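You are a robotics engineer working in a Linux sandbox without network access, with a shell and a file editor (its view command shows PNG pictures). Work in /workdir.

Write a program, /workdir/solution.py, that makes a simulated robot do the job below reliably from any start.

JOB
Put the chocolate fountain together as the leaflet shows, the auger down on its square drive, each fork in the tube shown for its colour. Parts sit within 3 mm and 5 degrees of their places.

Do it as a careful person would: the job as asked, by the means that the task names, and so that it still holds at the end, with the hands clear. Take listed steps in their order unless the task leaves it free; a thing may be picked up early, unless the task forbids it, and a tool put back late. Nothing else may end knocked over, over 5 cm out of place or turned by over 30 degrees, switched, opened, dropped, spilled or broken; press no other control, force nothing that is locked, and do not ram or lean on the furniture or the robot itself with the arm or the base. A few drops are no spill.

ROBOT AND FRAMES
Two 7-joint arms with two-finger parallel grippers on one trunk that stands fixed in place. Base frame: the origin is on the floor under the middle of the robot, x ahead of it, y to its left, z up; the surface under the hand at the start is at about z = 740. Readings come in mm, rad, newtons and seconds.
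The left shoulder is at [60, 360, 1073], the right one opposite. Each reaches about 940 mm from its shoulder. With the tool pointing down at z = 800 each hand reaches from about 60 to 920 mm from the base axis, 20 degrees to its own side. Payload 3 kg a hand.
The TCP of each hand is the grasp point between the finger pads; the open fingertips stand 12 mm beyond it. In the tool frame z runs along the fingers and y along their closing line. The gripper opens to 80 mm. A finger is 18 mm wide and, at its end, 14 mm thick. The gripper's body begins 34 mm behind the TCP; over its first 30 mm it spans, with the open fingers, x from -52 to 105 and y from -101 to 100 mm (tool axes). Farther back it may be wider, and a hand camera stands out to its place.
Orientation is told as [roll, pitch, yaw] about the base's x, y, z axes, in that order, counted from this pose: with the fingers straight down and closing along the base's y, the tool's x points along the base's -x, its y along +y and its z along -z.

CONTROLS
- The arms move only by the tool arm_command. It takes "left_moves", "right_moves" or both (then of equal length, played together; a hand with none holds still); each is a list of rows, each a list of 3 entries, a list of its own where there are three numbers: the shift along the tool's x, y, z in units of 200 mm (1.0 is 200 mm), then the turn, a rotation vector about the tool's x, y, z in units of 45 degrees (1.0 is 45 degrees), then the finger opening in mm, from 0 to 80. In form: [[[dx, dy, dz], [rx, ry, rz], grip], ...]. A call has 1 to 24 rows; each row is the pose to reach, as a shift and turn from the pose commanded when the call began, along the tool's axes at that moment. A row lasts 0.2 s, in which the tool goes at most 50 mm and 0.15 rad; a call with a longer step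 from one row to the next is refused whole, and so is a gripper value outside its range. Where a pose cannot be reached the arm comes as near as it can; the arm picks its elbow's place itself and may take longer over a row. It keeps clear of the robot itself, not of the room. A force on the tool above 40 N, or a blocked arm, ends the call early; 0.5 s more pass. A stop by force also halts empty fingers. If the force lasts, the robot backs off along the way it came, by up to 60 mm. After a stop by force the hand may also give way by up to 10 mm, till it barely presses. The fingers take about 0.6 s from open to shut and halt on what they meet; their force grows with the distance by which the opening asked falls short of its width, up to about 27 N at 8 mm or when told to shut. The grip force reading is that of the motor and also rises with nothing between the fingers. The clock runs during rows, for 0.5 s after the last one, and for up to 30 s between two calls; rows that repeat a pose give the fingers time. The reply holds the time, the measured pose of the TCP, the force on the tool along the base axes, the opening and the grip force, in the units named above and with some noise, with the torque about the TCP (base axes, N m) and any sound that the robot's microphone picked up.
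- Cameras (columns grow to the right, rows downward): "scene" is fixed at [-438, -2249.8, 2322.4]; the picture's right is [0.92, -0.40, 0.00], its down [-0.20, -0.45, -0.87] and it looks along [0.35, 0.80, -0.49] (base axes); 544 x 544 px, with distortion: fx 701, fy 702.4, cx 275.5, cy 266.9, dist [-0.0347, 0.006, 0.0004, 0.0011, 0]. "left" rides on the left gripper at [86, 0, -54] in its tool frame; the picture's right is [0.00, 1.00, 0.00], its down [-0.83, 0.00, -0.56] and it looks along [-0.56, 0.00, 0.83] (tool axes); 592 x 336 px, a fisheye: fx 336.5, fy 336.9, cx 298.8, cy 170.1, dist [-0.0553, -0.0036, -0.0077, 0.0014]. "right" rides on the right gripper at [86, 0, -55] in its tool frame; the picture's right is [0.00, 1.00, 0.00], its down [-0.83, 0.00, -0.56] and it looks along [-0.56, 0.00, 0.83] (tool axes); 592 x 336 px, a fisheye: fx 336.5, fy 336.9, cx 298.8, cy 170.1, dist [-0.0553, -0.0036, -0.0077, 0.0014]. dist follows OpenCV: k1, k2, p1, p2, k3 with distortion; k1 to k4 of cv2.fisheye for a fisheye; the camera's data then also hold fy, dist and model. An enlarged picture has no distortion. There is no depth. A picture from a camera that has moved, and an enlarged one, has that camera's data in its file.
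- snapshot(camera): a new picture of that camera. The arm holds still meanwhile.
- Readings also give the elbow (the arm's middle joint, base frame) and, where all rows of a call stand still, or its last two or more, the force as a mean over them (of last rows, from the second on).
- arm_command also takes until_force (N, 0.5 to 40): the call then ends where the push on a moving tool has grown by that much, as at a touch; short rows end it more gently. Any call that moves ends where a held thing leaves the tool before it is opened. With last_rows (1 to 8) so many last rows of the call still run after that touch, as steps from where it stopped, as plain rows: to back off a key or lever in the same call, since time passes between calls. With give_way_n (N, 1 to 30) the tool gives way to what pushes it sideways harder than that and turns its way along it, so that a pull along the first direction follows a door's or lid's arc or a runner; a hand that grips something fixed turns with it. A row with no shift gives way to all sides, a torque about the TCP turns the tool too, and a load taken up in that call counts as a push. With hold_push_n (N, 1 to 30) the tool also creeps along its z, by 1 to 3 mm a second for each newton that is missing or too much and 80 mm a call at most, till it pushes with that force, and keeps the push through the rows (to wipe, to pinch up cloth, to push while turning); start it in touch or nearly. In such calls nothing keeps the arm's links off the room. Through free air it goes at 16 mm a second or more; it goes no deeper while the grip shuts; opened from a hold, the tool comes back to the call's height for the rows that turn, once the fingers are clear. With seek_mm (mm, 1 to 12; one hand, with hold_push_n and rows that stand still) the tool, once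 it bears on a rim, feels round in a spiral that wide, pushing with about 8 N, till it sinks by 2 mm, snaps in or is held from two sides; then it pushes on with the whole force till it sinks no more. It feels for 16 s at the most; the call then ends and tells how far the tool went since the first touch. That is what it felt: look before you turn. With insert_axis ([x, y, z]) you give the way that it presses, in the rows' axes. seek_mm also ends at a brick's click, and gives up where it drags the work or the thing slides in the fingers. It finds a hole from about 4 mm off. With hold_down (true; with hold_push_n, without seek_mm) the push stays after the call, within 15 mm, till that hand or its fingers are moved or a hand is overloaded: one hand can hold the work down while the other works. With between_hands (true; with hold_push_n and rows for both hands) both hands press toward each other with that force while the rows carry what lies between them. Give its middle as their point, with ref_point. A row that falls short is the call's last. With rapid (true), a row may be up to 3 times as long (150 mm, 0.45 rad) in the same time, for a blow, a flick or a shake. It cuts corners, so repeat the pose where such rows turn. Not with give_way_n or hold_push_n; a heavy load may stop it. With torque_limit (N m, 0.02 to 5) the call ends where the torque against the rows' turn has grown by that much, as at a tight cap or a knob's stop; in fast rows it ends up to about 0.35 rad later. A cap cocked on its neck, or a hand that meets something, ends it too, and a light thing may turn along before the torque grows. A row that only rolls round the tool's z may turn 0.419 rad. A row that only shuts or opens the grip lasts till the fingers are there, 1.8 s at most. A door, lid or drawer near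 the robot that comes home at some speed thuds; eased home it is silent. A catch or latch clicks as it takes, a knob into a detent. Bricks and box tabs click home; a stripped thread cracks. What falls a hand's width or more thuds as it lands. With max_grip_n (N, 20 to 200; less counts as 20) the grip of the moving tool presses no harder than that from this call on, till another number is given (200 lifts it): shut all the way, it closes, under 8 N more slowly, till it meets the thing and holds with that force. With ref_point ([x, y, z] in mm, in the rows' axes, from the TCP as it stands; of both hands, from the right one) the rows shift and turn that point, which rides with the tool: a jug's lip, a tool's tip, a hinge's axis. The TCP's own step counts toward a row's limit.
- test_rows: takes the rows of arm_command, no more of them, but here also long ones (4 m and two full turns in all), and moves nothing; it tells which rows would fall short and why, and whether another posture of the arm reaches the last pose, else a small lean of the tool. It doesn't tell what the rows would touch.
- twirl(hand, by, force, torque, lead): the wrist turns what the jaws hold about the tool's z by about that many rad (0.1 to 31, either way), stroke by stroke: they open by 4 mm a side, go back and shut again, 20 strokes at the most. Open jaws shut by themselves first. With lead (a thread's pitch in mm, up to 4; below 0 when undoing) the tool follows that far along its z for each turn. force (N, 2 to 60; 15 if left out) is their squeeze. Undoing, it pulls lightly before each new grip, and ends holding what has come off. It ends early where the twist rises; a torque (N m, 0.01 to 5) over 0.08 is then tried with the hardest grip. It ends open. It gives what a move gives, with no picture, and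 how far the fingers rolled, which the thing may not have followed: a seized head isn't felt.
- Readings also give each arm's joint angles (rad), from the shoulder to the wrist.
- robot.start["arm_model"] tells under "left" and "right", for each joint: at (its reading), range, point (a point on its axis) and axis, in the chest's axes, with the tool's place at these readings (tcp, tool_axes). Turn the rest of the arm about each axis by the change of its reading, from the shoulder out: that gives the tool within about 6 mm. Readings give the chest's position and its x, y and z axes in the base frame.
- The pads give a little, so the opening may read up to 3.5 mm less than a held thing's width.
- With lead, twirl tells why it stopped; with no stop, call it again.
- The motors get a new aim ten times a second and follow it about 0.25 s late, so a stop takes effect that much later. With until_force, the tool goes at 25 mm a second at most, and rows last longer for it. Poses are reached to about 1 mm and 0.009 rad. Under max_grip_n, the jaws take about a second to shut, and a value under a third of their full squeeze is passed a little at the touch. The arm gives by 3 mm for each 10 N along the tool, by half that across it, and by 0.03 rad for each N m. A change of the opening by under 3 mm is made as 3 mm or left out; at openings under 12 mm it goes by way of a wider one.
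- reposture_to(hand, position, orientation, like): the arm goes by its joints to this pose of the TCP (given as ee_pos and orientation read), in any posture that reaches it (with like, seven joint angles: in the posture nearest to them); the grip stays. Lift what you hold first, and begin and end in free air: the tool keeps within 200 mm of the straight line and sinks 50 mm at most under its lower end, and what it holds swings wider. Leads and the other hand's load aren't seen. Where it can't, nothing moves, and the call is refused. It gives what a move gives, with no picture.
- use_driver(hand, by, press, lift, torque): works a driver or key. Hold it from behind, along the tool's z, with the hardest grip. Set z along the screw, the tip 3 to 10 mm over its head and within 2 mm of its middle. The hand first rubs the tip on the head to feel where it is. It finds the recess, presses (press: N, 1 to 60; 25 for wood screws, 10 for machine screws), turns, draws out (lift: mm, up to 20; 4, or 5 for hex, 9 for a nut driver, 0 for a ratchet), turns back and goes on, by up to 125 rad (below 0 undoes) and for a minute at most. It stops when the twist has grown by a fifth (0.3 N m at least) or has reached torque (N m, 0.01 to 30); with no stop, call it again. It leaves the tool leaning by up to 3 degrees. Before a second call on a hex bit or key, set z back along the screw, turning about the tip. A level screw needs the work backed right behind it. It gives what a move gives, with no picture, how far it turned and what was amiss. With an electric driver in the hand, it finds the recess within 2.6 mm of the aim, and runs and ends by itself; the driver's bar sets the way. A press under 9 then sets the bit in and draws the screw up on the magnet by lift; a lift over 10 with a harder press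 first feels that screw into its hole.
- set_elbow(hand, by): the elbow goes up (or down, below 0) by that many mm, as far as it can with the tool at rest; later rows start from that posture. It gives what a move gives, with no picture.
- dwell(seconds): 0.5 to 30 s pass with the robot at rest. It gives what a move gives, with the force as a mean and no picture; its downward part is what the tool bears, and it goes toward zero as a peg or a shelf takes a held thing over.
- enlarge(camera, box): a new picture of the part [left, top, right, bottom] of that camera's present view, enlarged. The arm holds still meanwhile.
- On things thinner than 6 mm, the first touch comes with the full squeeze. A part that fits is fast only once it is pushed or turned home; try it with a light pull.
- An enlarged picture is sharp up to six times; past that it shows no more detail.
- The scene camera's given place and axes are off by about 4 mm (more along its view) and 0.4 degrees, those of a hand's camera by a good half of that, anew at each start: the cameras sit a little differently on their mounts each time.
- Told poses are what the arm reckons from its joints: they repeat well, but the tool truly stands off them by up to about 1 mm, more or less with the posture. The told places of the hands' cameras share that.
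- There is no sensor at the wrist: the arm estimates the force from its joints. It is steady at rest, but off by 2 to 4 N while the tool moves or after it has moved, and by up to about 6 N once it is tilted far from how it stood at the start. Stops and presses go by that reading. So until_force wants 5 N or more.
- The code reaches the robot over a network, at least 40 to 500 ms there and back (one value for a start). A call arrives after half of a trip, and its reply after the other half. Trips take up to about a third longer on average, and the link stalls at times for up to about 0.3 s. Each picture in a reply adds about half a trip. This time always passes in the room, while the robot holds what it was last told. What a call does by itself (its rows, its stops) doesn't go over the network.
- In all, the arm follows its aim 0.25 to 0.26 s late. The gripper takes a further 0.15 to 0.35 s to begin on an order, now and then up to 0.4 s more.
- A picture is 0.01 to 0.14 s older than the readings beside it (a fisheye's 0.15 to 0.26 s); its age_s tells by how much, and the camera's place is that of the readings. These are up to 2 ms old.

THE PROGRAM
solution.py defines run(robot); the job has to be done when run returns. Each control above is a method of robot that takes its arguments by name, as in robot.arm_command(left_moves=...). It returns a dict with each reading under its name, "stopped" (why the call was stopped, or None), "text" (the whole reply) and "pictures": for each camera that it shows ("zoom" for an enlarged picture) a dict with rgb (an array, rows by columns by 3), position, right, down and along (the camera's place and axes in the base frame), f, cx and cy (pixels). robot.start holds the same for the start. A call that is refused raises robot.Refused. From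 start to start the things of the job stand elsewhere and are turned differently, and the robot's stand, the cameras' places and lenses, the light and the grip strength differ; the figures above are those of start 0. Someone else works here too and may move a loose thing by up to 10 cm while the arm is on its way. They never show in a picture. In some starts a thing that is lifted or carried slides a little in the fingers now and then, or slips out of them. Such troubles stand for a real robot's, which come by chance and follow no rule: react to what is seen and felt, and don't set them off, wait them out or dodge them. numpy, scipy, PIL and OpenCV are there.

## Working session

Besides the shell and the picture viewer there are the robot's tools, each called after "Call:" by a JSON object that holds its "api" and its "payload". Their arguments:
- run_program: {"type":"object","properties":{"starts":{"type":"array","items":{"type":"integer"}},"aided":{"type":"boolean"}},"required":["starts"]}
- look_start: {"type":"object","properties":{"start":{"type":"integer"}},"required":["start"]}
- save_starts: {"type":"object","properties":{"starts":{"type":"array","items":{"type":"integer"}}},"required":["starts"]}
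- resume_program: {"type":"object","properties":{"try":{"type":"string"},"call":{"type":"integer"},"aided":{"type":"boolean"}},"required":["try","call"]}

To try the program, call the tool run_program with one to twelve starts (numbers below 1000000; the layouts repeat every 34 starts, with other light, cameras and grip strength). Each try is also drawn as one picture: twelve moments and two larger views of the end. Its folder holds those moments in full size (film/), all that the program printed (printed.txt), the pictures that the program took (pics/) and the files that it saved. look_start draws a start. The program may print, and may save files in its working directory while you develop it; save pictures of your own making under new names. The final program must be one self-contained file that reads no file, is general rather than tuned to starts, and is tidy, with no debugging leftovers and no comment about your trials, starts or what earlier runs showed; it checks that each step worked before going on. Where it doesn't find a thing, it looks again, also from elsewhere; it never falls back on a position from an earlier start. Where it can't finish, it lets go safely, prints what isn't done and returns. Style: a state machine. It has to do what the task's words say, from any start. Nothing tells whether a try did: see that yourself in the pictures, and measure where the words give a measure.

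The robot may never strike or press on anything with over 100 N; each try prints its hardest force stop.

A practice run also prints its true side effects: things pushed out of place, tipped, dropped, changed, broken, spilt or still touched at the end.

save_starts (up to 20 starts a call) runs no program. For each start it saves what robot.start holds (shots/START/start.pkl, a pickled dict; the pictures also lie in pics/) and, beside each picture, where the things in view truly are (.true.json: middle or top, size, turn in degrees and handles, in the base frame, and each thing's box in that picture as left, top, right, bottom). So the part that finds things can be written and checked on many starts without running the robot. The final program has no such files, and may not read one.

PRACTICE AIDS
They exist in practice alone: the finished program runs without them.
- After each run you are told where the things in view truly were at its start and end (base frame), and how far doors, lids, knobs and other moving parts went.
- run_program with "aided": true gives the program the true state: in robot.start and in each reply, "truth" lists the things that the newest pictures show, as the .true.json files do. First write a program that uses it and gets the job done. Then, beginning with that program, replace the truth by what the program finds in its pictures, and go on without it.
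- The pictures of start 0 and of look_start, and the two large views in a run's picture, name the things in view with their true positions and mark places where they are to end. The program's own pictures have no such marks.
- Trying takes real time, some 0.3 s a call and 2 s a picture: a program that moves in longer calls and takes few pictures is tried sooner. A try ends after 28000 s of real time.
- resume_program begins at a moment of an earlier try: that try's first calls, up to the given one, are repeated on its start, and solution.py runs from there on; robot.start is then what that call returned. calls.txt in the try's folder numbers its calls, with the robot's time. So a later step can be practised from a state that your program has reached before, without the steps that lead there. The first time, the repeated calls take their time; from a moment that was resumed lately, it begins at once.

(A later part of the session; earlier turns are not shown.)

```bash
cd /workdir; ls; wc -l src/*.py; cat dev/build.sh; cat dev/x5.py; cat dev/wrap.py; cat dev/sum.py
```

```text
__pycache__
dev
old
pics
runs
shots
solution.py
src
src_v1
start0
v
    97 src/a_head.py
   265 src/b_geom.py
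   316 src/c_view.py
   174 src/d_survey.py
   225 src/e_space.py
   270 src/f_plan.py
   147 src/g_rig.py
   509 src/h_job.py
  2003 total
#!/bin/bash
cd /workdir
if [ "$1" = final ]; then cat src/*.py > solution.py; else cat src/*.py dev/wrap.py $1 > solution.py; fi
python -m py_compile solution.py && python -m pyflakes solution.py 2>/dev/null | head; wc -l solution.py

_rng=np.random.default_rng(int(_time.time()*1000)%100000); _cmd=Rig._command
_due={k:int(_rng.random()<p) for k,p in globals().get('_P',dict(basin=.4,riser=.9,large=.4,medium=.4,small=.4,auger=.6,crown=.6,fork=1)).items()}; _due['fork']*=2; _fuse={}
def _c(self,hand,rows,**k):
    L=self.load[hand]
    if L and not k and _due[L.kind] and len(rows)>1 and not self.load[OTHER[hand]]:
        if L.kind not in _fuse: _fuse[L.kind]=_rng.uniform(2,globals().get('_ROWS',40))*(2 if L.kind=='fork' else 1)+(_rng.integers(0,3)*45 if L.kind=='riser' else 0)
        _fuse[L.kind]-=len(rows)
        if _fuse[L.kind]<0:
            n=max(int(len(rows)+_fuse.pop(L.kind)),0); _due[L.kind]-=1; rows=[[a,b,(g if i<n else min(self.opening(hand)+16,80))] for i,(a,b,g) in enumerate(rows[:n+4])]
            self.reply=self.robot.arm_command(**{hand+'_moves':rows}); h=self.held(hand); print('   EMULATED SLIP',L.name,h.middle,'tilt',round(h.tilt))
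            self.reply=self.robot.dwell(seconds=0.5); rows=[[[0,0,0],[0,0,0],0]]; _cmd(self,hand,rows); raise Trouble('emulated, still held')
    return _cmd(self,hand,rows,**k)
Rig._command=_c


# ======================= DEV WRAPPER =======================
import pickle, time as _time, sys as _sys, traceback
np.set_printoptions(suppress=True, precision=1, linewidth=200)
_N={'fountain base':'base','fountain basin':'basin','riser tube':'riser','large tier':'large','medium tier':'medium','small tier':'small','fountain crown':'crown','auger':'auger','narrow pot':'pot','dipping fork':'fork'}
class _D: calls=0; truth=[]; recs=[]; job=None; state=''; pend=[]; t0=_time.process_time()
class _Proxy:
    def __init__(s,r): s._r=r; s.start=r.start; s.Refused=r.Refused
    def __getattr__(s,n):
        f=getattr(s._r,n)
        def g(**k):
            _flush(); r=f(**k); _D.calls+=1
            if n in('snapshot','enlarge'):
                _D.truth=r.get('truth',[])
                for p in r['pictures'].values(): p['n']=_D.calls; p['truth']=_D.truth
            elif r.get('stopped') and ('until_force' not in k or 'left the' in r['stopped'] or max(norm(np.array(r[h+'_contact_force'])) for h in HANDS)>16 or 'above' in r['stopped'] or 'back' in r['stopped']): print('   STOP',_D.calls,r['stopped'][:110],[r[h+'_ee_pos'] for h in HANDS if h+'_moves' in k])
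            snd=[l for l in r.get('text','').split('\n') if 'sound' in l.lower() or 'thud' in l.lower() or 'heard' in l.lower()]
            if snd: print('   SOUND',_D.calls,snd)
            return r
        return g
def _true_top(th,T):
    k={'spigot':None,'tube':None,'knob':'auger','handle':'fork'}.get(th.kind,th.kind); out=[]
    for t in T:
        kk=_N.get(t['name']); c=np.array(t['centre'],float)
        if kk=='base':
            ax=c-32*heading(t['yaw']); ax[2]=840
            if k=='base': out.append((ax,t))
            if th.kind=='tube': out+=[(ax+turned(t['yaw'])@np.r_[p,-6],t) for p in TUBE_PLACES]
        elif kk==k or (th.kind=='spigot' and kk in('basin','riser')):
            H=KINDS[kk].height if kk else 0
            if kk: out.append((c+(10*UP if kk=='basin' else H/2*th.up),t))
    return min(out,key=lambda o:norm(o[0]-th.top),default=(None,None))
_fit=fit
def fit(view,thing,*a,**k):
    f=_fit(view,thing,*a,**k); _D.pend.append((view,thing,f,_D.state)); return f
def _flush():
    P,_D.pend=_D.pend,[]
    for kind in dict.fromkeys('tier' if p[1].kind in TIERS else p[1].kind for p in P):
        Q=[p for p in P if ('tier' if p[1].kind in TIERS else p[1].kind)==kind]
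        view,th,f,st=max(Q,key=lambda p:p[2].score); tt,t=_true_top(f.thing,view.picture.get('truth',[]))
        s=f"   fit#{view.picture['n']} {f.thing.name} {f.score:.2f} d{f.thing.top-th.top} up{np.degrees(f.thing.up[:2]) if not f.thing.lying else round(bearing(f.thing.up),1)}"
        if len(Q)>1: s+=' 2nd %.2f'%sorted(p[2].score for p in Q)[-2]
        if tt is not None: s+=f" ERR{f.thing.top-tt} tilt{t['tilt']}"+(f" dyaw{wrap(bearing(f.thing.axes[:,0])-t['yaw']):.1f}" if kind in('base','auger') else '')
        print(s)
        _D.recs.append(dict(n=view.picture['n'],state=st,pic={k:v for k,v in view.picture.items() if k!='rgb'},tcp=view.tcp,tool=view.tool,place=view.place,cam=view.axes,opening=getattr(view,'opening',80),
            guess=(th.kind,th.top,th.axes),found=(f.thing.kind,f.thing.top,f.thing.axes),score=f.score))
_view=Rig._view
def _v(self,hand,picture):
    v=_view(self,hand,picture); v.opening=self.opening(hand); picture['hand']=hand; picture['mount']=self.mount[hand]; return v
Rig._view=_v
def _swivel(rig,h):
    tcp,R=rig.frame(h); W=arm_state(h,rig.pose(h))[0]; w=W[0,:3]*8/9+W[1,:3]/9; line=unit(w-shoulder(h)); ab=unit(UP-line*line[2]); e=np.array(rig.reply[h+'_elbow'])-shoulder(h)
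    return np.degrees(np.arctan2(dot(e,np.cross(line,ab)),dot(e,ab)))
_locate=locate; _V=[]
def locate(views,lead,scene):
    t0=_time.process_time(); f=_locate(views,lead,scene); _D.pend=[]; T=[t for v in views for t in v.picture.get('truth',[]) if _N.get(t['name'])==lead.kind]
    t=min(T,key=lambda t:norm(f.thing.middle-t['centre']),default=None)
    print(f"    locate#{views[0].picture['n']} {lead.name} lead{lead.middle} -> {f.score:.2f} {f.thing.middle} tilt {f.thing.tilt:.0f}"+(f" ERR{f.thing.middle-t['centre']} tilt{t['tilt']}" if t else '')+f" cpu {_time.process_time()-t0:.0f}")
    P=lambda t:(t.kind,t.top,t.axes,t.colour)
    _V.append(dict(views=[dict(n=v.picture['n'],pic={k:x for k,x in v.picture.items() if k!='rgb'},tcp=v.tcp,tool=v.tool,opening=v.opening) for v in views],lead=P(lead),known=[P(t) for t in scene.things()],found=P(f.thing),score=f.score)); pickle.dump(_V,open('locs.pkl','wb'))
    return f
def _wrap_state(name):
    f=getattr(Job,name)
    def g(self):
        _flush(); _D.state=name; e=self.errand
        if name!='choose': print(f"[{_D.calls} t{self.rig.reply['time']:.0f}] {name}"+(f" {e.purpose} {e.thing.name} {e.hand} {e.score:.0f} pick{e.pick} drop{e.drop}" if name=='take' else ''))
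        try: return f(self)
        finally:
            _flush()
            if name=='resurvey' and self.leads and self.scene.missing(): print('    leads',[l.middle.round().astype(int).tolist() for l in self.leads])
            if name=='survey': print('   ',self.scene.base and (self.scene.base.top[:2],round(bearing(self.scene.base.axes[:,0]))),' '.join(f'{t.colour or t.kind}{t.top[:2].round().astype(int)}' for t in self.scene.loose))
            if name=='calibrate': print('   mounts',{h:np.round(m,2).tolist() for h,m in self.rig.mount.items()},self.scene.base.top,bearing(self.scene.base.axes[:,0]),'left',self.scene.room.left,'edge',self.scene.room.edge,'far',self.scene.room.far)
    g.__name__=name; setattr(Job,name,g)
import inspect as _i
for _n,_f in list(vars(Job).items()):
    if callable(_f) and _f.__code__.co_argcount==1 and _n not in('run','progress','carry_on','look_over') and not _n.startswith('_'): _wrap_state(_n)
_ld=Job.let_down
def _let(self,hand,target,yaw,height,force=8.0):
    h=_ld(self,hand,target,yaw,height,force); print(f"   down#{_D.calls} high {h:.1f} foot-off {(self.rig.held(hand).foot-self.errand.target.foot)[:2]} yaw {yaw:.0f} F{self.rig.reply[hand+'_contact_force']}"); return h
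Job.let_down=_let
_go=Rig.go
def _g(self,hand,goal,pace=40.0):
    _go(self,hand,goal,pace); e=effort(goal-self.pose(hand)); sw=_swivel(self,hand)
    if e>6 or abs(sw)>20: print(f"   go#{_D.calls} {hand} {goal} off {e:.1f} swivel {sw:.0f} slack {arm_state(hand,goal)[1]:.0f} q{np.round(self.reply[hand+'_joint angles'],2).tolist()}")
Rig.go=_g
def run(robot):
    out=_sys.stdout; _sys.stdout=open('log.txt','w',buffering=1)
    try:
        _D.job=Job(_Proxy(robot)); _D.job.MOST_TROUBLES=globals().get('_MOST',Job.MOST_TROUBLES); _D.job.run()
    except Exception: traceback.print_exc(file=_sys.stdout)
    finally:
        _flush(); pickle.dump(_D.recs,open('recs.pkl','wb')); j=_D.job
        _sys.stdout.close(); _sys.stdout=out
        print('END progress',j.progress(),'troubles',dict(j.troubles),'calls',_D.calls,'cpu',round(_time.process_time()-_D.t0),'t',j.rig.reply['time'])
import sys,glob,re
# prints only the noteworthy lines of the logs of a run
for d in sorted(glob.glob(f'/workdir/runs/{sys.argv[1]}*'),key=lambda d:int(d.split('start')[-1])):
    print('==',d.split('/')[-1]); last=None; shown=None; nd=0
    for l in open(d+'/log.txt'):
        l=l.rstrip(); show=False
        if l.startswith('['):
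            if ' take ' in l: last=l
            show=' aside ' in l or 'give_up' in l or 'finish' in l; nd=0; state=l.split()[2]
            if show: shown=last
        elif 'fit#' in l:
            sc=float(re.search(r' (-?[01]\.\d\d) d',l).group(1)); m=re.search(r'ERR\[(.*?)\]',l); e=max(abs(float(x)) for x in m.group(1).split()) if m else 0
            d_=max(abs(float(x)) for x in re.search(r' d\[(.*?)\]',l).group(1).split())
            show=(sc<0.44 or e>3 or (d_>4 and state in('seat','plant','check_seated','put_aside','hand_over')) or d_>12) and state!='calibrate'
            l=l+' '+state
        elif 'locate#' in l or 'EMUL' in l: show=True
        elif 'leads' in l or 'SOUND' in l or 'has slipped' in l: show=False
        elif 'down#' in l: nd+=1; show=nd>1 or abs(float(l.split()[2]))>2.5
        elif 'go#' in l: show=float(l.split('off')[1].split()[0])>5 or abs(float(l.split('swivel')[1].split()[0]))>50
        else: show=not l.startswith(('forks,','   mounts','    (array'))
        if show:
            if last is not shown: print(re.sub(r' +',' ',last)[:130]); shown=last
            print(re.sub(r'(?<=\S) +',' ',l)[:int(sys.argv[2]) if len(sys.argv)>2 else 150])
```

```bash
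cd /workdir; cat src/h_job.py | head -420
```

```text
# ----------------------------------------------------------------------------------- close looks

PLAIN = 0.42


def fit_upright(view, thing, reach=16.0, among=()):
    """An upright thing that stands at a known height."""
    return fit(view, thing, AXES * [reach, reach, 0.3], among=among)


def fit_auger(view, auger, shifts, turns, pivot, among):
    """The auger, whichever way its flight is turned."""
    spun = [auger.at(auger.top, auger.axes @ turned(angle)) for angle in range(0, 360, 30)]
    return best(fit(view, option, shifts, [*turns, 18 * auger.up], pivot, among) for option in spun)


def fit_potted(view, scene):
    """The auger in its pot, in which it may lean. The pot is found anew if it shows."""
    pot = fit_upright(view, scene.pot)
    if is_plain(pot) and (is_plain(pot, 0.1) or norm(pot.thing.top - scene.pot.top) > 5):
        scene.pot = pot.thing
    auger = scene.in_pot()
    return fit_auger(view, auger, AXES * [2.5, 2.5, 0.5], 5 * AXES[:2], auger.foot + 35 * UP, [scene.pot])


def fit_lying_fork(view, fork):
    """A fork that lies flat, pointing either way."""
    middle, yaw = fork.top - HANDLE_LENGTH / 2 * fork.up, bearing(-fork.up)
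    options = [lying_fork(fork.colour, middle, yaw + flip, middle[2] - TABLE) for flip in (0, 180)]
    return best(fit(view, option, AXES * [10, 10, 0.5], [8 * UP], middle) for option in options)


def fit_loose(view, thing, scene):
    """A loose thing, near the place and in the pose in which it is thought to be."""
    if thing.kind == "fork" and abs(thing.tilt - 90) < 0.3:
        return fit_lying_fork(view, thing)
    if thing.kind == "auger" and thing.tilt < 10 and norm(thing.foot - scene.pot.foot) < 20:
        return fit_potted(view, scene)
    if thing.tilt < 0.3 and abs(thing.foot[2] - TABLE) < 1:
        found = fit_upright(view, thing)
        others = [Thing(kind, thing.foot + KINDS[kind].height * UP) for kind in TIERS if thing.kind in TIERS and kind != thing.kind]
        return Fit(thing, 0.0) if any(fit_upright(view, other).score > found.score + 0.1 for other in others) else found
    turns = [5 * UP, 2 * leaning(thing.up)[:, 1], *[20 * thing.up] * (thing.kind in SLIM)]
    return fit(view, thing, AXES * [6, 6, 1.5], turns, thing.middle, scene.things())


def fit_across(views, thing, among):
    """A thing laid on several views in turn, each time across the line of sight."""
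    scores = []
    for view, reach in zip(views * 2, np.linspace(4.0, 1.5, 2 * len(views))):
        across = frame_about(unit(thing.middle - view.place), AXES[0]).T[:2]
        turns = [*(reach * 60 / max(thing.shape.height, 40) * thing.axes.T[:2]), *[20 * thing.up] * (thing.kind in SLIM)]
        thing, score = fit(view, thing, reach * across, turns, thing.middle, among)
        scores.append(score)
    return Fit(thing, np.mean(scores[len(views):]))


def rested(thing):
    """The thing upright on the table, or a fork flat on its bed, if it is seen near to that."""
    options = [thing.at(np.r_[thing.middle[:2], TABLE + thing.shape.height], AXES)] * (thing.kind in HOLLOW)
    options += [lying_fork(thing.colour, thing.top - HANDLE_LENGTH / 2 * thing.up, bearing(-thing.up), bed) for bed in FORK_BEDS if thing.colour]
    return next((option for option in options if abs(option.tilt - thing.tilt) < 6 and abs(option.middle[2] - thing.middle[2]) < 4.5), thing)


def locate(views, lead, scene):
    """A lost thing near a lead: just as the lead has it, or in any other pose."""
    among, found = scene.things(), Search(views, lead, scene.things()).nearby(30.0)
    options = [lead, *(option.thing for option in found[:5] if option.score > 0.75 * found[0].score)]
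    if lead.kind == "auger":
        options = [fit_auger(views[0], way, 3 * AXES, 3 * way.axes.T[:2], way.middle, among).thing
                   for option in options[:3] for way in (option, option.laid(option.middle, -option.up))]
    return best(fit_across(views, option, among) for option in options)


def find_leads(before, plan, scene, thing):
    """Poses in which a lost thing may be, the likeliest first: those that it would have by design, then mere places."""
    known, home = scene.things(), scene.home(thing)
    leads = [home] if home and norm((home.top - thing.top)[:2]) < 50 else []
    if thing.kind == "auger":
        leads += [scene.in_pot()] * bool(norm((scene.pot.top - thing.top)[:2]) < 130)
    else:
        leads += find_forks(plan, [thing.colour], known) if thing.colour else find_parts(plan, [thing.kind], known)
    likeness = 0.3 + plan.share(12.0, lambda log: tint(log, thing.colour) > 0.1) if thing.colour else 1.0
    on_table, on_base = (blobs(plan, likeness * novelty(before, plan, things))[:3] for things in (known, known[1:]))
    for place in [*on_table, thing.middle[:2], *on_base]:
        if all(norm(place - lead.middle[:2]) > 35 for lead in leads):
            leads.append(thing.stood(place, tilted(thing.resting_tilts()[-1], 0.0)))
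    return leads + [thing.laid(scene.base.top + 65 * heading(yaw) + 20 * UP, heading(yaw + 90)) for yaw in (0, 120, 240)]


def at_home(thing, home):
    return home is not None and norm(thing.top - home.top) < 3.5 and thing.tilt < 6


def is_plain(found, beyond=0.0):
    """Whether enough of a thing's edges show. Those of the auger are white on white."""
    return found.score > PLAIN + beyond - 0.06 * (found.thing.kind == "auger")


def plain(found):
    if not is_plain(found):
        raise Trouble(f"the {found.thing.name} is not where it was")
    return found.thing


# ------------------------------------------------------------------------------------- the job

SURVEY_POSES = (("left", (540, 380, 1100, 0, 25)), ("left", (660, 330, 1080, 0, 0)), ("left", (560, 100, 1100, 0, 15)),
                ("right", (540, -250, 1100, 0, 25)), ("right", (660, -220, 1080, 0, 0)), ("right", (660, -20, 1060, 0, -10)))
LEAFLET_AREA = ((760, -300), (1000, 100))
ELSEWHERE = np.array([(0, 0, 0, 0, 0), (-30, 50, 30, 20, 0), (20, -50, 10, -20, 0), (-70, 0, 70, 0, -5)], float)
PECKS = np.array([0 * UP, 0 * UP, *(1.5 * heading(np.arange(0, 360, 90))), *(2.8 * heading(np.arange(30, 390, 60))),
                  *(4.5 * heading(np.arange(0, 360, 45)))])
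SEATED, DRIVE_HEIGHT = 6.0, 12.0


class Job:
    """The state machine: each state does one thing, checks it, and returns the next state."""

    MOST_TROUBLES = 8

    def __init__(self, robot):
        self.rig, self.scene, self.faults = Rig(robot), Scene(), (Trouble, robot.Refused)
        self.errand = self.first_views = self.leads = None
        self.troubles, self.moved = Counter(), Counter()
        self.vantage = self.misses = 0
        self.calibrated = self.retried = False

    def run(self):
        state = self.survey
        while state:
            try:
                state = state()
            except self.faults as trouble:
                print(f"{state.__name__}: {trouble}")
                self.troubles[self.progress()] += 1
                state = self.recover if self.troubles[self.progress()] < self.MOST_TROUBLES else self.give_up

    def progress(self):
        return self.scene.built + len(self.scene.planted)

    # ------------------------------------------------------------------------------ finding out

    def survey(self):
        self.vantage = self.troubles[0]
        self.first_views = self.look_over()
        plan = Plan(self.first_views, *SURVEY_AREA, 1.5)
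        self.scene.base = find_base(plan, True)
        self.take_stock(plan)
        if not self.scene.pot or len(self.scene.missing()) > self.vantage:
            raise Trouble("not all of the kit is in sight")
        return self.read_leaflet

    def read_leaflet(self):
        scene, (low, high) = self.scene, np.array(LEAFLET_AREA, float)
        corners = leaflet_marks(np.array([(x, y, TABLE) for x, y in itertools.product(*zip(low, high))]))
        first, foot, _ = read_marks(self.rig.look("right", corners.reshape(-1, 3)), low, high)
        order, foot, score = read_marks(self.rig.look("right", leaflet_marks(foot), 30), foot[:2] - 15, foot[:2] + 15)
        if order != first or score < 0.3:
            raise Trouble("the leaflet's plan cannot be read")
        print("forks, from the base's +y to its -y:", ", ".join(order))
        scene.order, scene.room = order, Room(self.first_views, scene.things(), foot)
        return self.calibrate

    def calibrate(self):
        """Finds how each hand's camera sits on its mount, from several sights of the base."""
        rig, scene = self.rig, self.scene
        for hand in reversed(HANDS):
            sightings, middle = [], scene.base.top + 62 * scene.base.axes[:, 0]
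            for pose in plan_sights(scene, hand):
                self.travel(hand, pose, 80)
                view = rig.look_at(hand, scene.base)
                found = fit(view, scene.base, AXES * [10, 10, 8], [4 * UP], middle)
                found = fit(view, found.thing, AXES * 1.5, AXES * 1.0, middle)
                if found.score > PLAIN:
                    sightings.append((view, found.thing))
            if len(sightings) < 3:
                raise Trouble(f"the {hand} camera has too few sights of the base")
            rig.mount[hand], scene.base = solve_mount(sightings, scene.base)
        for view, (hand, _) in zip(self.first_views, SURVEY_POSES):
            view.remount(rig.mount[hand])
        self.take_stock(Plan(self.first_views, *SURVEY_AREA, 1.5))
        self.calibrated = True
        self.troubles.clear()
        return self.choose

    def look_over(self):
        """Views of the whole table: from other places after each miss, and from high enough."""
        views = []
        for hand, pose in SURVEY_POSES:
            options = shifted(pose + ELSEWHERE[(self.vantage + self.misses) % len(ELSEWHERE)], np.arange(0, 300, 20)[:, None] * UP)
            options = np.array([drawn_in(hand, option) for option in options])
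            self.travel(hand, options[np.argmax(self.scene.space().gap(whole_arm(hand, options, self.rig.balls(hand))) > 40)], 80)
            views.append(self.rig.look(hand))
        return views

    def take_stock(self, plan):
        scene = self.scene
        parts = find_parts(plan, ["pot", *(kind for kind, _ in STEPS if kind != "auger")], [scene.base])
        forks = find_forks(plan, COLOURS, [scene.base, *parts])
        scene.pot = next((part for part in parts if part.kind == "pot"), scene.pot)
        scene.loose = [part for part in parts if part.kind != "pot"] + forks + ([scene.in_pot()] if scene.pot else [])
        scene.rest = np.mean([thing.middle[:2] for thing in forks or [scene.base]], 0)

    def choose(self):
        scene, self.errand, self.retried = self.scene, None, False
        if scene.missing():
            return self.resurvey
        if not scene.wanted():
            return self.finish
        if scene.built < len(STEPS):
            self.errand = next_part(scene, self.moved)
        elif all(thing.inspected for thing in scene.loose):
            self.errand = next_fork(scene, self.moved)
        else:
            return self.inspect_forks
        if self.errand.score < -40:
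            raise Trouble(f"there is no way to take the {self.errand.thing.name}")
        return self.sight_tower if self.errand.purpose == "seat" else self.take

    def inspect_forks(self):
        scene = self.scene
        first = next(thing for thing in scene.loose if not thing.inspected)
        forks = [thing for thing in scene.loose if not thing.inspected and norm(thing.top - first.top) < 125]
        hand, pose = plan_looks(scene, np.mean([fork.middle for fork in forks], 0), 240)[0]
        self.travel(hand, pose, 80)
        for fork in forks:
            scene.lose(fork)
            scene.add(plain(fit_loose(self.rig.look_at(hand, fork), fork, scene)))
        return self.choose

    def sight_tower(self):
        """Looks at what the part goes on, with the hand turned as it will be then."""
        scene, hand, top = self.scene, self.errand.placer, self.scene.tower_top()
        self.travel(hand, backed(self.errand.drop), 80)
        seen = plain(fit_upright(self.rig.look_at(hand, top, among=scene.things()), top, 10, scene.things()))
        scene.base = scene.base.at(np.r_[seen.top[:2], scene.base.top[2]])
        return self.take

    # -------------------------------------------------------------------------------- handling

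    def take(self):
        """Takes the errand's thing. Its place counts as unknown from the look till the fingers have it."""
        rig, scene, errand = self.rig, self.scene, self.errand
        hand, thing = errand.hand, errand.thing
        self.travel(hand, backed(errand.pick), errand.opening)
        scene.lose(thing)
        seen = plain(fit_loose(rig.look_at(hand, thing, *[scene.pot] * (thing.kind == "auger" and not thing.lying)), thing, scene))
        if norm(seen.top - thing.top) > 18:
            scene.add(seen)
            return self.choose
        standing = seen.kind in SLIM and seen.tilt < 7
        gripped = seen.at(seen.top, frame_about(UP, seen.axes[:, 0])) if standing else seen
        yaw = errand.pick[3] + seen.lying * wrap(bearing(seen.up) - bearing(thing.up))
        scene.shunned.append((hand, errand.pick))
        rig.grasp(hand, gripped, grips(gripped, [errand.style], np.array([yaw]))[0, 0], errand.style.width)
        scene.shunned.pop()
        if standing:
            rig.go(hand, shifted(rig.pose(hand), (seen.foot - seen.top) * [1, 1, 0]), 5.0)
        rig.lift(hand, lift_off(scene.space(), rig.held(hand)))
        return self.carry_on()

    def carry_on(self):
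        """The state that takes the errand on from a lifted load."""
        if self.rig.holder() != self.errand.placer:
            return self.hand_over
        return {"seat": self.seat, "plant": self.plant, "aside": self.put_aside}[self.errand.purpose]

    def fit_load(self, hand, eye):
        """The load of a hand as the camera of the hand eye shows it. It may have slid and swung between the pads."""
        held, (tcp, axes), among = self.rig.held(hand), self.rig.frame(hand), self.scene.things()
        view, across, options = self.rig.look_at(eye, held, among=among), 1.5 if eye == hand else 3.0, []
        for slide, swing in ((4, 3), (12, 9), (20, 25)):
            turns = [swing * axes[:, 1], across * np.cross(held.up, axes[:, 1]), *[8 * held.up] * (held.kind == "auger")]
            found = fit(view, held, axes.T * [[slide], [across], [slide]], turns, tcp, among)
            options.append(found._replace(score=found.score - 0.001 * swing))
        return best(options)

    def check_load(self, hand):
        self.rig.hold(hand, plain(self.fit_load(hand, hand)))

    def bring(self, hand, target, clear):
        """Carries the load to a height over its target. Tells the yaw in which to let it down."""
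        yaw = self.errand.drop[3]
        poses = poses_for(self.rig.load[hand], target, placing_yaws(target, yaw))
        pose = poses[np.argmax(rate(self.scene.space(), hand, poses, release_opening(target), clear) - 0.1 * np.abs(poses[:, 3] - yaw))]
        self.travel(hand, drawn_in(hand, shifted(pose, clear * UP)))
        return pose[3]

    def line_up(self, hand, target, clear):
        """Brings the load over its target, finds how it sits in the fingers and allows for that."""
        self.bring(hand, target, clear + 25)
        self.check_load(hand)
        return self.bring(hand, target, clear)

    def let_down(self, hand, target, yaw, height, force=8.0):
        """Lowers the load from a height over its target till it touches. Tells how high it stays."""
        pose = poses_for(self.rig.load[hand], target, np.array(yaw))
        if pose[2] + height > self.rig.pose(hand)[2] + 1:
            self.rig.lift(hand, pose[2] + height - self.rig.pose(hand)[2])
        self.rig.settle(hand, shifted(pose, height * UP))
        self.rig.feel(hand, -(height + SEATED + 4) * UP, force)
        return self.rig.pose(hand)[2] - pose[2]

    def touch_down(self, hand, target, yaw, height, rest, force=8.0):
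        """Like let_down. If the load stays neither at its target nor at rest over it, it may have slid, so it is looked at."""
        high = self.let_down(hand, target, yaw, height, force)
        if min(abs(high), abs(high - rest)) > 3 and high < rest + 10:
            self.check_load(hand)
        return self.rig.held(hand).foot[2] - target.foot[2]

    def peck(self, hand, target, yaw, clear, rest=0.0):
        """Feels about till the load sinks to its target, or to rest over it. Tells how high it stays."""
        height = clear
        for count, offset in enumerate(PECKS):
            high = self.touch_down(hand, target.at(target.top + offset), yaw, height, rest)
            if -SEATED < high < rest + SEATED:
                return high
            if high < 0 and count > 0:
                break
            height = min(high + 5, clear)
            if count % 6 == 0:
                self.rig.lift(hand, clear - high)
                self.check_load(hand)
                height = clear
        raise Trouble(f"the {target.name} does not go into its place")

    def leave(self, hand):
        """Lets go and draws back. Tells where the load is left."""
        thing = self.rig.let_go(hand)
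        self.rig.go(hand, backed(self.rig.pose(hand)), 20.0)
        return thing

    def seat(self):
        hand, target = self.errand.placer, self.scene.seat(self.scene.built)
        clear, self.errand = entry(self.scene, target, self.scene.built), self.errand._replace(target=target)
        high = self.peck(hand, target, self.line_up(hand, target, clear), clear, DRIVE_HEIGHT * (target.kind == "auger"))
        return self.turn_auger if high > SEATED else self.check_seated

    def turn_auger(self):
        """Turns the auger step by step till its socket drops over the square drive."""
        hand, target = self.errand.placer, self.errand.target
        held, yaw = self.rig.held(hand), self.rig.pose(hand)[3]
        target = target.at(np.r_[held.foot[:2], target.top[2]])
        square = wrap(bearing(target.axes[:, 0]) - bearing(held.axes[:, 0]), 90)
        for step in sorted(np.arange(-45, 45, 5.0), key=abs):
            if self.touch_down(hand, target, yaw + wrap(square + step, 90), DRIVE_HEIGHT + 3, DRIVE_HEIGHT, 6.0) < SEATED:
                return self.check_seated
        raise Trouble("the auger does not drop on its drive")

    def hand_over(self):
        rig, giver, taker = self.rig, self.errand.hand, self.errand.placer
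        style = top_style(self.errand.thing, self.errand.drop[4])
        give, take = plan_meeting(self.scene, giver, rig.load[giver], style)
        self.travel(giver, give)
        self.travel(taker, backed(take), style.width + 22, alone=False)
        seen = plain(self.fit_load(giver, taker))
        rig.hold(giver, seen)
        rig.grasp(taker, seen, grips(seen, [style], take[3:4])[0, 0], style.width)
        rig.load[giver] = None
        rig.fingers(giver, self.errand.style.width + 12)
        rig.go(giver, backed(rig.pose(giver)), 20.0)
        return self.carry_on()

    def plant(self):
        hand, colour = self.errand.placer, self.errand.thing.colour
        target, tube = self.scene.planted_fork(colour), self.scene.tube(colour)
        clear = entry(self.scene, target, self.scene.built)
        yaw = self.line_up(hand, target, clear + 8)
        target = target.at(plain(fit_upright(self.rig.look_at(hand, tube), tube, 12)).top + HANDLE_LENGTH * UP)
        self.errand = self.errand._replace(target=target)
        self.peck(hand, target, yaw, clear)
        return self.check_seated

    def check_seated(self):
        hand, target, among = self.errand.placer, self.errand.target, self.scene.things()
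        shown = target.at(target.top, frame_about(UP, self.leave(hand).axes[:, 0]))
        found = fit(self.rig.look_at(hand, shown, among=among), shown, AXES * [4, 4, 14], among=among)
        if not is_plain(found, -0.1) or not at_home(found.thing, target):
            raise Trouble(f"the {target.name} is not seen in its place")
        self.scene.tick_off(target)
        return self.choose

    def put_aside(self):
        hand, target = self.errand.placer, self.errand.target
        self.bring(hand, target, 40.0)
        found = self.fit_load(hand, hand)
        if is_plain(found, 0.05):
            self.rig.hold(hand, found.thing)
        self.let_down(hand, target, self.bring(hand, target, 20.0), 20.0, 6.0)
        self.moved[target.name] += 1
        left = self.leave(hand)
        if abs(target.tilt - target.resting_tilt()) < 1:
            self.scene.add(target.at(np.r_[left.top[:2], target.top[2]], frame_about(target.up, left.axes[:, 0])))
        else:
            self.scene.lose(left)
        return self.choose

    def travel(self, hand, goal, opening=None, alone=True):
        """Takes a hand to a pose through free space; alone, with the other hand parked."""
        rig, other, laden = self.rig, OTHER[hand], bool(self.rig.load[hand])
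        if alone and effort(rig.pose(other) - PARKED[other]) > 20:
            self.travel(other, PARKED[other], alone=False)
        space = self.scene.space(other=whole_arm(other, rig.pose(other), rig.balls(other)))
        for margin in (22.0, 10.0, 2.0):
            route = space.route(hand, rig.pose(hand), goal, rig.balls(hand), margin, laden)
            if route is not None:
                break
        else:
            raise Trouble(f"the {hand} hand finds no free way")
        for leg, end in enumerate(route):
            if opening and leg == len(route) - 1:
                rig.grip[hand] = min(float(opening), 80.0)
            start = rig.pose(hand)
            for pose in np.linspace(start, end, 2 + int(effort(end - start) / 330))[1:]:
                rig.go(hand, pose)
                if space.gap(whole_arm(hand, pose, rig.balls(hand))) > 15:
                    rig.raise_elbow(hand)
```

```bash
cd /workdir; sed -n 420,520p src/h_job.py; cat src/g_rig.py
```

```text
                    rig.raise_elbow(hand)
        if effort(goal - rig.pose(hand)) > 15:
            raise Trouble(f"the {hand} hand does not reach its place")

    # --------------------------------------------------------------------------- after trouble

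    def recover(self):
        """Gets the hands clear of whatever they were at."""
        rig, space = self.rig, self.scene.space()
        if rig.last:
            self.scene.lose(rig.last)
        for hand in HANDS:
            if not rig.load[hand] and effort(rig.pose(hand) - PARKED[hand]) > 20:
                rig.fingers(hand, max(rig.opening(hand), rig.grip[hand], 20))
                here, back = space.gap(whole_arm(hand, np.array([rig.pose(hand), backed(rig.pose(hand))]), rig.balls(hand)))
                if back > min(here, 5) - 1:
                    rig.go(hand, backed(rig.pose(hand)), 20.0)
        rig.last = None
        return self.relieve if rig.holder() else self.resurvey if self.calibrated else self.survey

    def resurvey(self):
        """Finds whether the base or the pot have been moved, and leads to what is lost."""
        scene, plan = self.scene, Plan(self.look_over(), *SURVEY_AREA, 1.5)
        with contextlib.suppress(Trouble):
            base = find_base(plan, scene.built == 0)
            if norm(base.top - scene.base.top) > 5 or abs(wrap(bearing(base.axes[:, 0]) - bearing(scene.base.axes[:, 0]))) > 4:
                scene.base = base
        for pot in find_parts(plan, ["pot"], [thing for thing in scene.things() if thing.kind not in ("pot", "auger")]):
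            if norm(pot.top - scene.pot.top) > 6:
                scene.pot, scene.loose = pot, [thing for thing in scene.loose if thing.kind != "auger"]
        if not scene.missing():
            return self.choose
        self.leads = find_leads(Plan(self.first_views, *SURVEY_AREA, 1.5), plan, scene, scene.missing()[0])
        return self.search

    def search(self):
        """Looks closely at the next lead to a lost thing."""
        scene = self.scene
        if not self.leads:
            self.misses += 1
            raise Trouble(f"the {scene.missing()[0].name} is not in sight")
        lead, views = self.leads.pop(0), []
        for hand, pose in plan_looks(scene, lead.middle, (280, 330, 240)[self.misses % 3]):
            self.travel(hand, pose, 80)
            views.append(self.rig.look(hand, lead.middle[None], 60 + lead.shape.height / 2))
        found = locate(views, lead, scene)
        if not is_plain(found, 0.03):
            return self.search
        if at_home(found.thing, scene.home(lead)):
            scene.tick_off(lead)
        else:
            scene.add(rested(found.thing))
        self.misses = 0
        return self.choose

    def relieve(self):
        """With a load in hand: tries once more with one that cannot stand by itself, and else puts it down."""
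        hand = self.rig.holder()
        self.rig.lift(hand, lift_off(self.scene.space(), self.rig.held(hand)))
        if self.retried or self.rig.load[hand].kind not in SLIM:
            self.errand = plan_relief(self.scene, hand, self.rig.load[hand])
        self.retried = True
        return self.carry_on()

    # ---------------------------------------------------------------------------------- endings

    def finish(self):
        for hand in HANDS:
            self.travel(hand, PARKED[hand], alone=False)
        print("the fountain is assembled")

    def give_up(self):
        """Puts down what is held, on bare table or else where it is, draws the hands back and tells what is left to do."""
        rig, hand = self.rig, self.rig.holder()
        with contextlib.suppress(*self.faults):
            if hand:
                self.errand = plan_relief(self.scene, hand, rig.load[hand])
                self.put_aside()
        with contextlib.suppress(*self.faults):
            if rig.holder():
                rig.feel(hand, (TABLE - rig.pose(hand)[2]) * UP, 6.0)
                self.leave(hand)
        for hand in HANDS:
            with contextlib.suppress(*self.faults):
                self.travel(hand, PARKED[hand], alone=False)
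        print("not done:", ", ".join(thing.name for thing in self.scene.wanted()) if self.scene.base else "the whole job")


def run(robot):
    Job(robot).run()


# ---------------------------------------------------------------------------------------- arms

class Rig:
    """The two arms with their cameras. load: what a hand holds, in its tool's axes. last: where a load was last felt."""

    def __init__(self, robot):
        self.robot, self.reply = robot, robot.start
        self.yaw = {hand: np.degrees(self.reply[hand + "_orientation"][2]) for hand in HANDS}
        self.grip = {hand: min(self.opening(hand), 80.0) for hand in HANDS}
        self.load, self.last = dict.fromkeys(HANDS), None
        self.mount = {hand: np.zeros(6) for hand in HANDS}
        self.lens = {hand: self._view(hand, robot.start["pictures"][hand]) for hand in HANDS}

    def frame(self, hand):
        turn = Rotation.from_euler("xyz", self.reply[hand + "_orientation"]).as_matrix()
        return np.array(self.reply[hand + "_ee_pos"], float), turn * [-1, 1, -1]

    def pose(self, hand):
        tcp, axes = self.frame(hand)
        yaw = self.yaw[hand] + wrap(bearing(axes[:, 1]) - 90 - self.yaw[hand])
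        return pose_of(tcp, yaw, np.degrees(np.arctan2(axes[2, 0], -axes[2, 2])))

    def opening(self, hand):
        return float(self.reply[hand + "_opening"])

    def held(self, hand):
        return self.load[hand].out_of(*self.frame(hand))

    def hold(self, hand, thing):
        self.load[hand], self.last = thing.into(*self.frame(hand)), thing

    def holder(self):
        return next((hand for hand in HANDS if self.load[hand]), None)

    def balls(self, hand):
        fingers = finger_balls(max(self.opening(hand), self.grip[hand]))
        return np.concatenate([HAND_BALLS, fingers, *([self.load[hand].balls()] if self.load[hand] else [])])

    def _note(self, reply):
        self.reply = reply
        for hand in filter(self.load.get, HANDS):
            self.last = self.held(hand)
            if self.opening(hand) < 0.5 * self.last.shape.width:
                self.load[hand] = None
                raise Trouble(f"the {self.last.name} has slipped out of the fingers")

    def _command(self, hand, rows, **limits):
        """Tells why the rows were stopped, if they were. If that is a loss of the load, the fingers get time to show it."""
        self._note(self.robot.arm_command(**{hand + "_moves": rows}, **limits))
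        stopped = self.reply["stopped"]
        if stopped and "left the tool" in stopped:
            self._note(self.robot.dwell(seconds=1.5))
            raise Trouble(f"the {hand} hand has lost its hold")
        return stopped

    def move(self, hand, goal, pace=40.0, **limits):
        """A straight move that starts and ends softly. Tells why it was stopped, if it was."""
        start, (tcp, axes) = self.pose(hand), self.frame(hand)
        length = max(norm(goal[:3] - start[:3]) / pace, norm(goal[3:] - start[3:]) / 7.0)
        count = int(length) + (1 if length < 0.4 else 3)
        steps = np.minimum(np.minimum(np.arange(count) + 1, np.arange(count, 0, -1)), 3)
        poses = start + np.cumsum(steps)[:, None] / steps.sum() * (goal - start)
        for chunk in np.array_split(poses, 1 + count // 22):
            turns = Rotation.from_matrix(axes.T @ tool_axes(chunk)).as_rotvec(degrees=True) / 45
            rows = [[shift.tolist(), turn.tolist(), self.grip[hand]] for shift, turn in zip((chunk[:, :3] - tcp) @ axes / 200, turns)]
            self.yaw[hand], tcp, axes = chunk[-1, 3], chunk[-1, :3], tool_axes(chunk[-1])
            if stopped := self._command(hand, rows, **limits):
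                return stopped

    def go(self, hand, goal, pace=40.0):
        if stopped := self.move(hand, goal, pace):
            raise Trouble(f"the {hand} arm was stopped: {stopped}")

    def lift(self, hand, by):
        self.go(hand, shifted(self.pose(hand), by * UP), 15.0)

    def raise_elbow(self, hand):
        """Undoes the roll of the upper arm, which builds up as the tool turns and swings the elbow aside."""
        for _ in range(2):
            joints = np.array(self.reply[hand + "_joint angles"], float)
            if abs(joints[2]) > 0.16:
                joints[[0, 2]] += 1.25 * joints[2] * np.array([np.cos(joints[1]), -1])
                with contextlib.suppress(self.robot.Refused):
                    self._note(self.robot.reposture_to(hand=hand, position=self.reply[hand + "_ee_pos"],
                                                       orientation=self.reply[hand + "_orientation"], like=joints.tolist()))

    def settle(self, hand, goal):
        """Goes to a nearby pose as exactly as the arm can."""
        for _ in range(4):
            if effort(goal - self.pose(hand)) < 0.6:
                return
            self.go(hand, goal, 20.0)
        if effort(goal - self.pose(hand)) > 4:
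            raise Trouble(f"the {hand} hand does not reach its place")

    def feel(self, hand, shift, force=8.0):
        """Moves slowly by a shift, till a touch at most. Tells whether there was one."""
        return bool(self.move(hand, shifted(self.pose(hand), shift), 10.0, until_force=force))

    def fingers(self, hand, opening):
        self.grip[hand] = min(float(opening), 80.0)
        self._command(hand, [[[0, 0, 0], [0, 0, 0], self.grip[hand]]])

    def grasp(self, hand, thing, pose, width):
        """Comes in from the backed pose and shuts the fingers on a thing."""
        opening = self.grip[hand]
        self.settle(hand, backed(pose))
        if self.feel(hand, pose[:3] - self.pose(hand)[:3]):
            if norm(pose[:3] - self.pose(hand)[:3]) > 2.5:
                raise Trouble(f"the {hand} hand has met something on its way to the {thing.name}")
            self.go(hand, backed(self.pose(hand), 1.5), 5.0)
        self.fingers(hand, 0)
        if abs(self.opening(hand) - width) > 4:
            self.fingers(hand, opening)
            raise Trouble(f"the fingers have not caught the {thing.name}")
        self.hold(hand, squared(thing, self.pose(hand)))

    def let_go(self, hand):
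        """Opens a hand, and tells where its load is left."""
        thing, self.load[hand] = self.held(hand), None
        self.fingers(hand, release_opening(thing))
        return thing

    def look(self, hand, points=None, margin=15.0):
        """A picture at rest: an enlarged one that shows these points with a margin, or else the whole view."""
        self._note(self.robot.dwell(seconds=0.5))
        if points is not None:
            lens, (tcp, axes) = self.lens[hand], self.frame(hand)
            points = lens.tcp + (points - tcp) @ axes @ lens.tool.T
            size = np.array(lens.rgb.shape[1::-1])
            pixels = np.clip(lens.project(points), 0, size)
            half = np.ptp(pixels, axis=0).max() / 2
            if half < 0.6 * size.min():
                half = np.clip(half + margin * lens.scale(points.mean(0)), 46, size.min() / 2)
                middle = np.clip((pixels.min(0) + pixels.max(0)) / 2, half, size - half)
                box = [int(value) for value in np.r_[middle - half, middle + half]]
                return self._view(hand, self.robot.enlarge(camera=hand, box=box)["pictures"]["zoom"])
        return self._view(hand, self.robot.snapshot(camera=hand)["pictures"][hand])

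    def look_at(self, hand, *things, among=()):
        eye = carried(self.pose(hand), np.r_[CAMERA, 0][None])[0, :3]
        return self.look(hand, np.concatenate([thing.wire(eye, among)[0] for thing in things]))

    def _view(self, hand, picture):
        return View(picture, *self.frame(hand), self.opening(hand), self.mount[hand])
```

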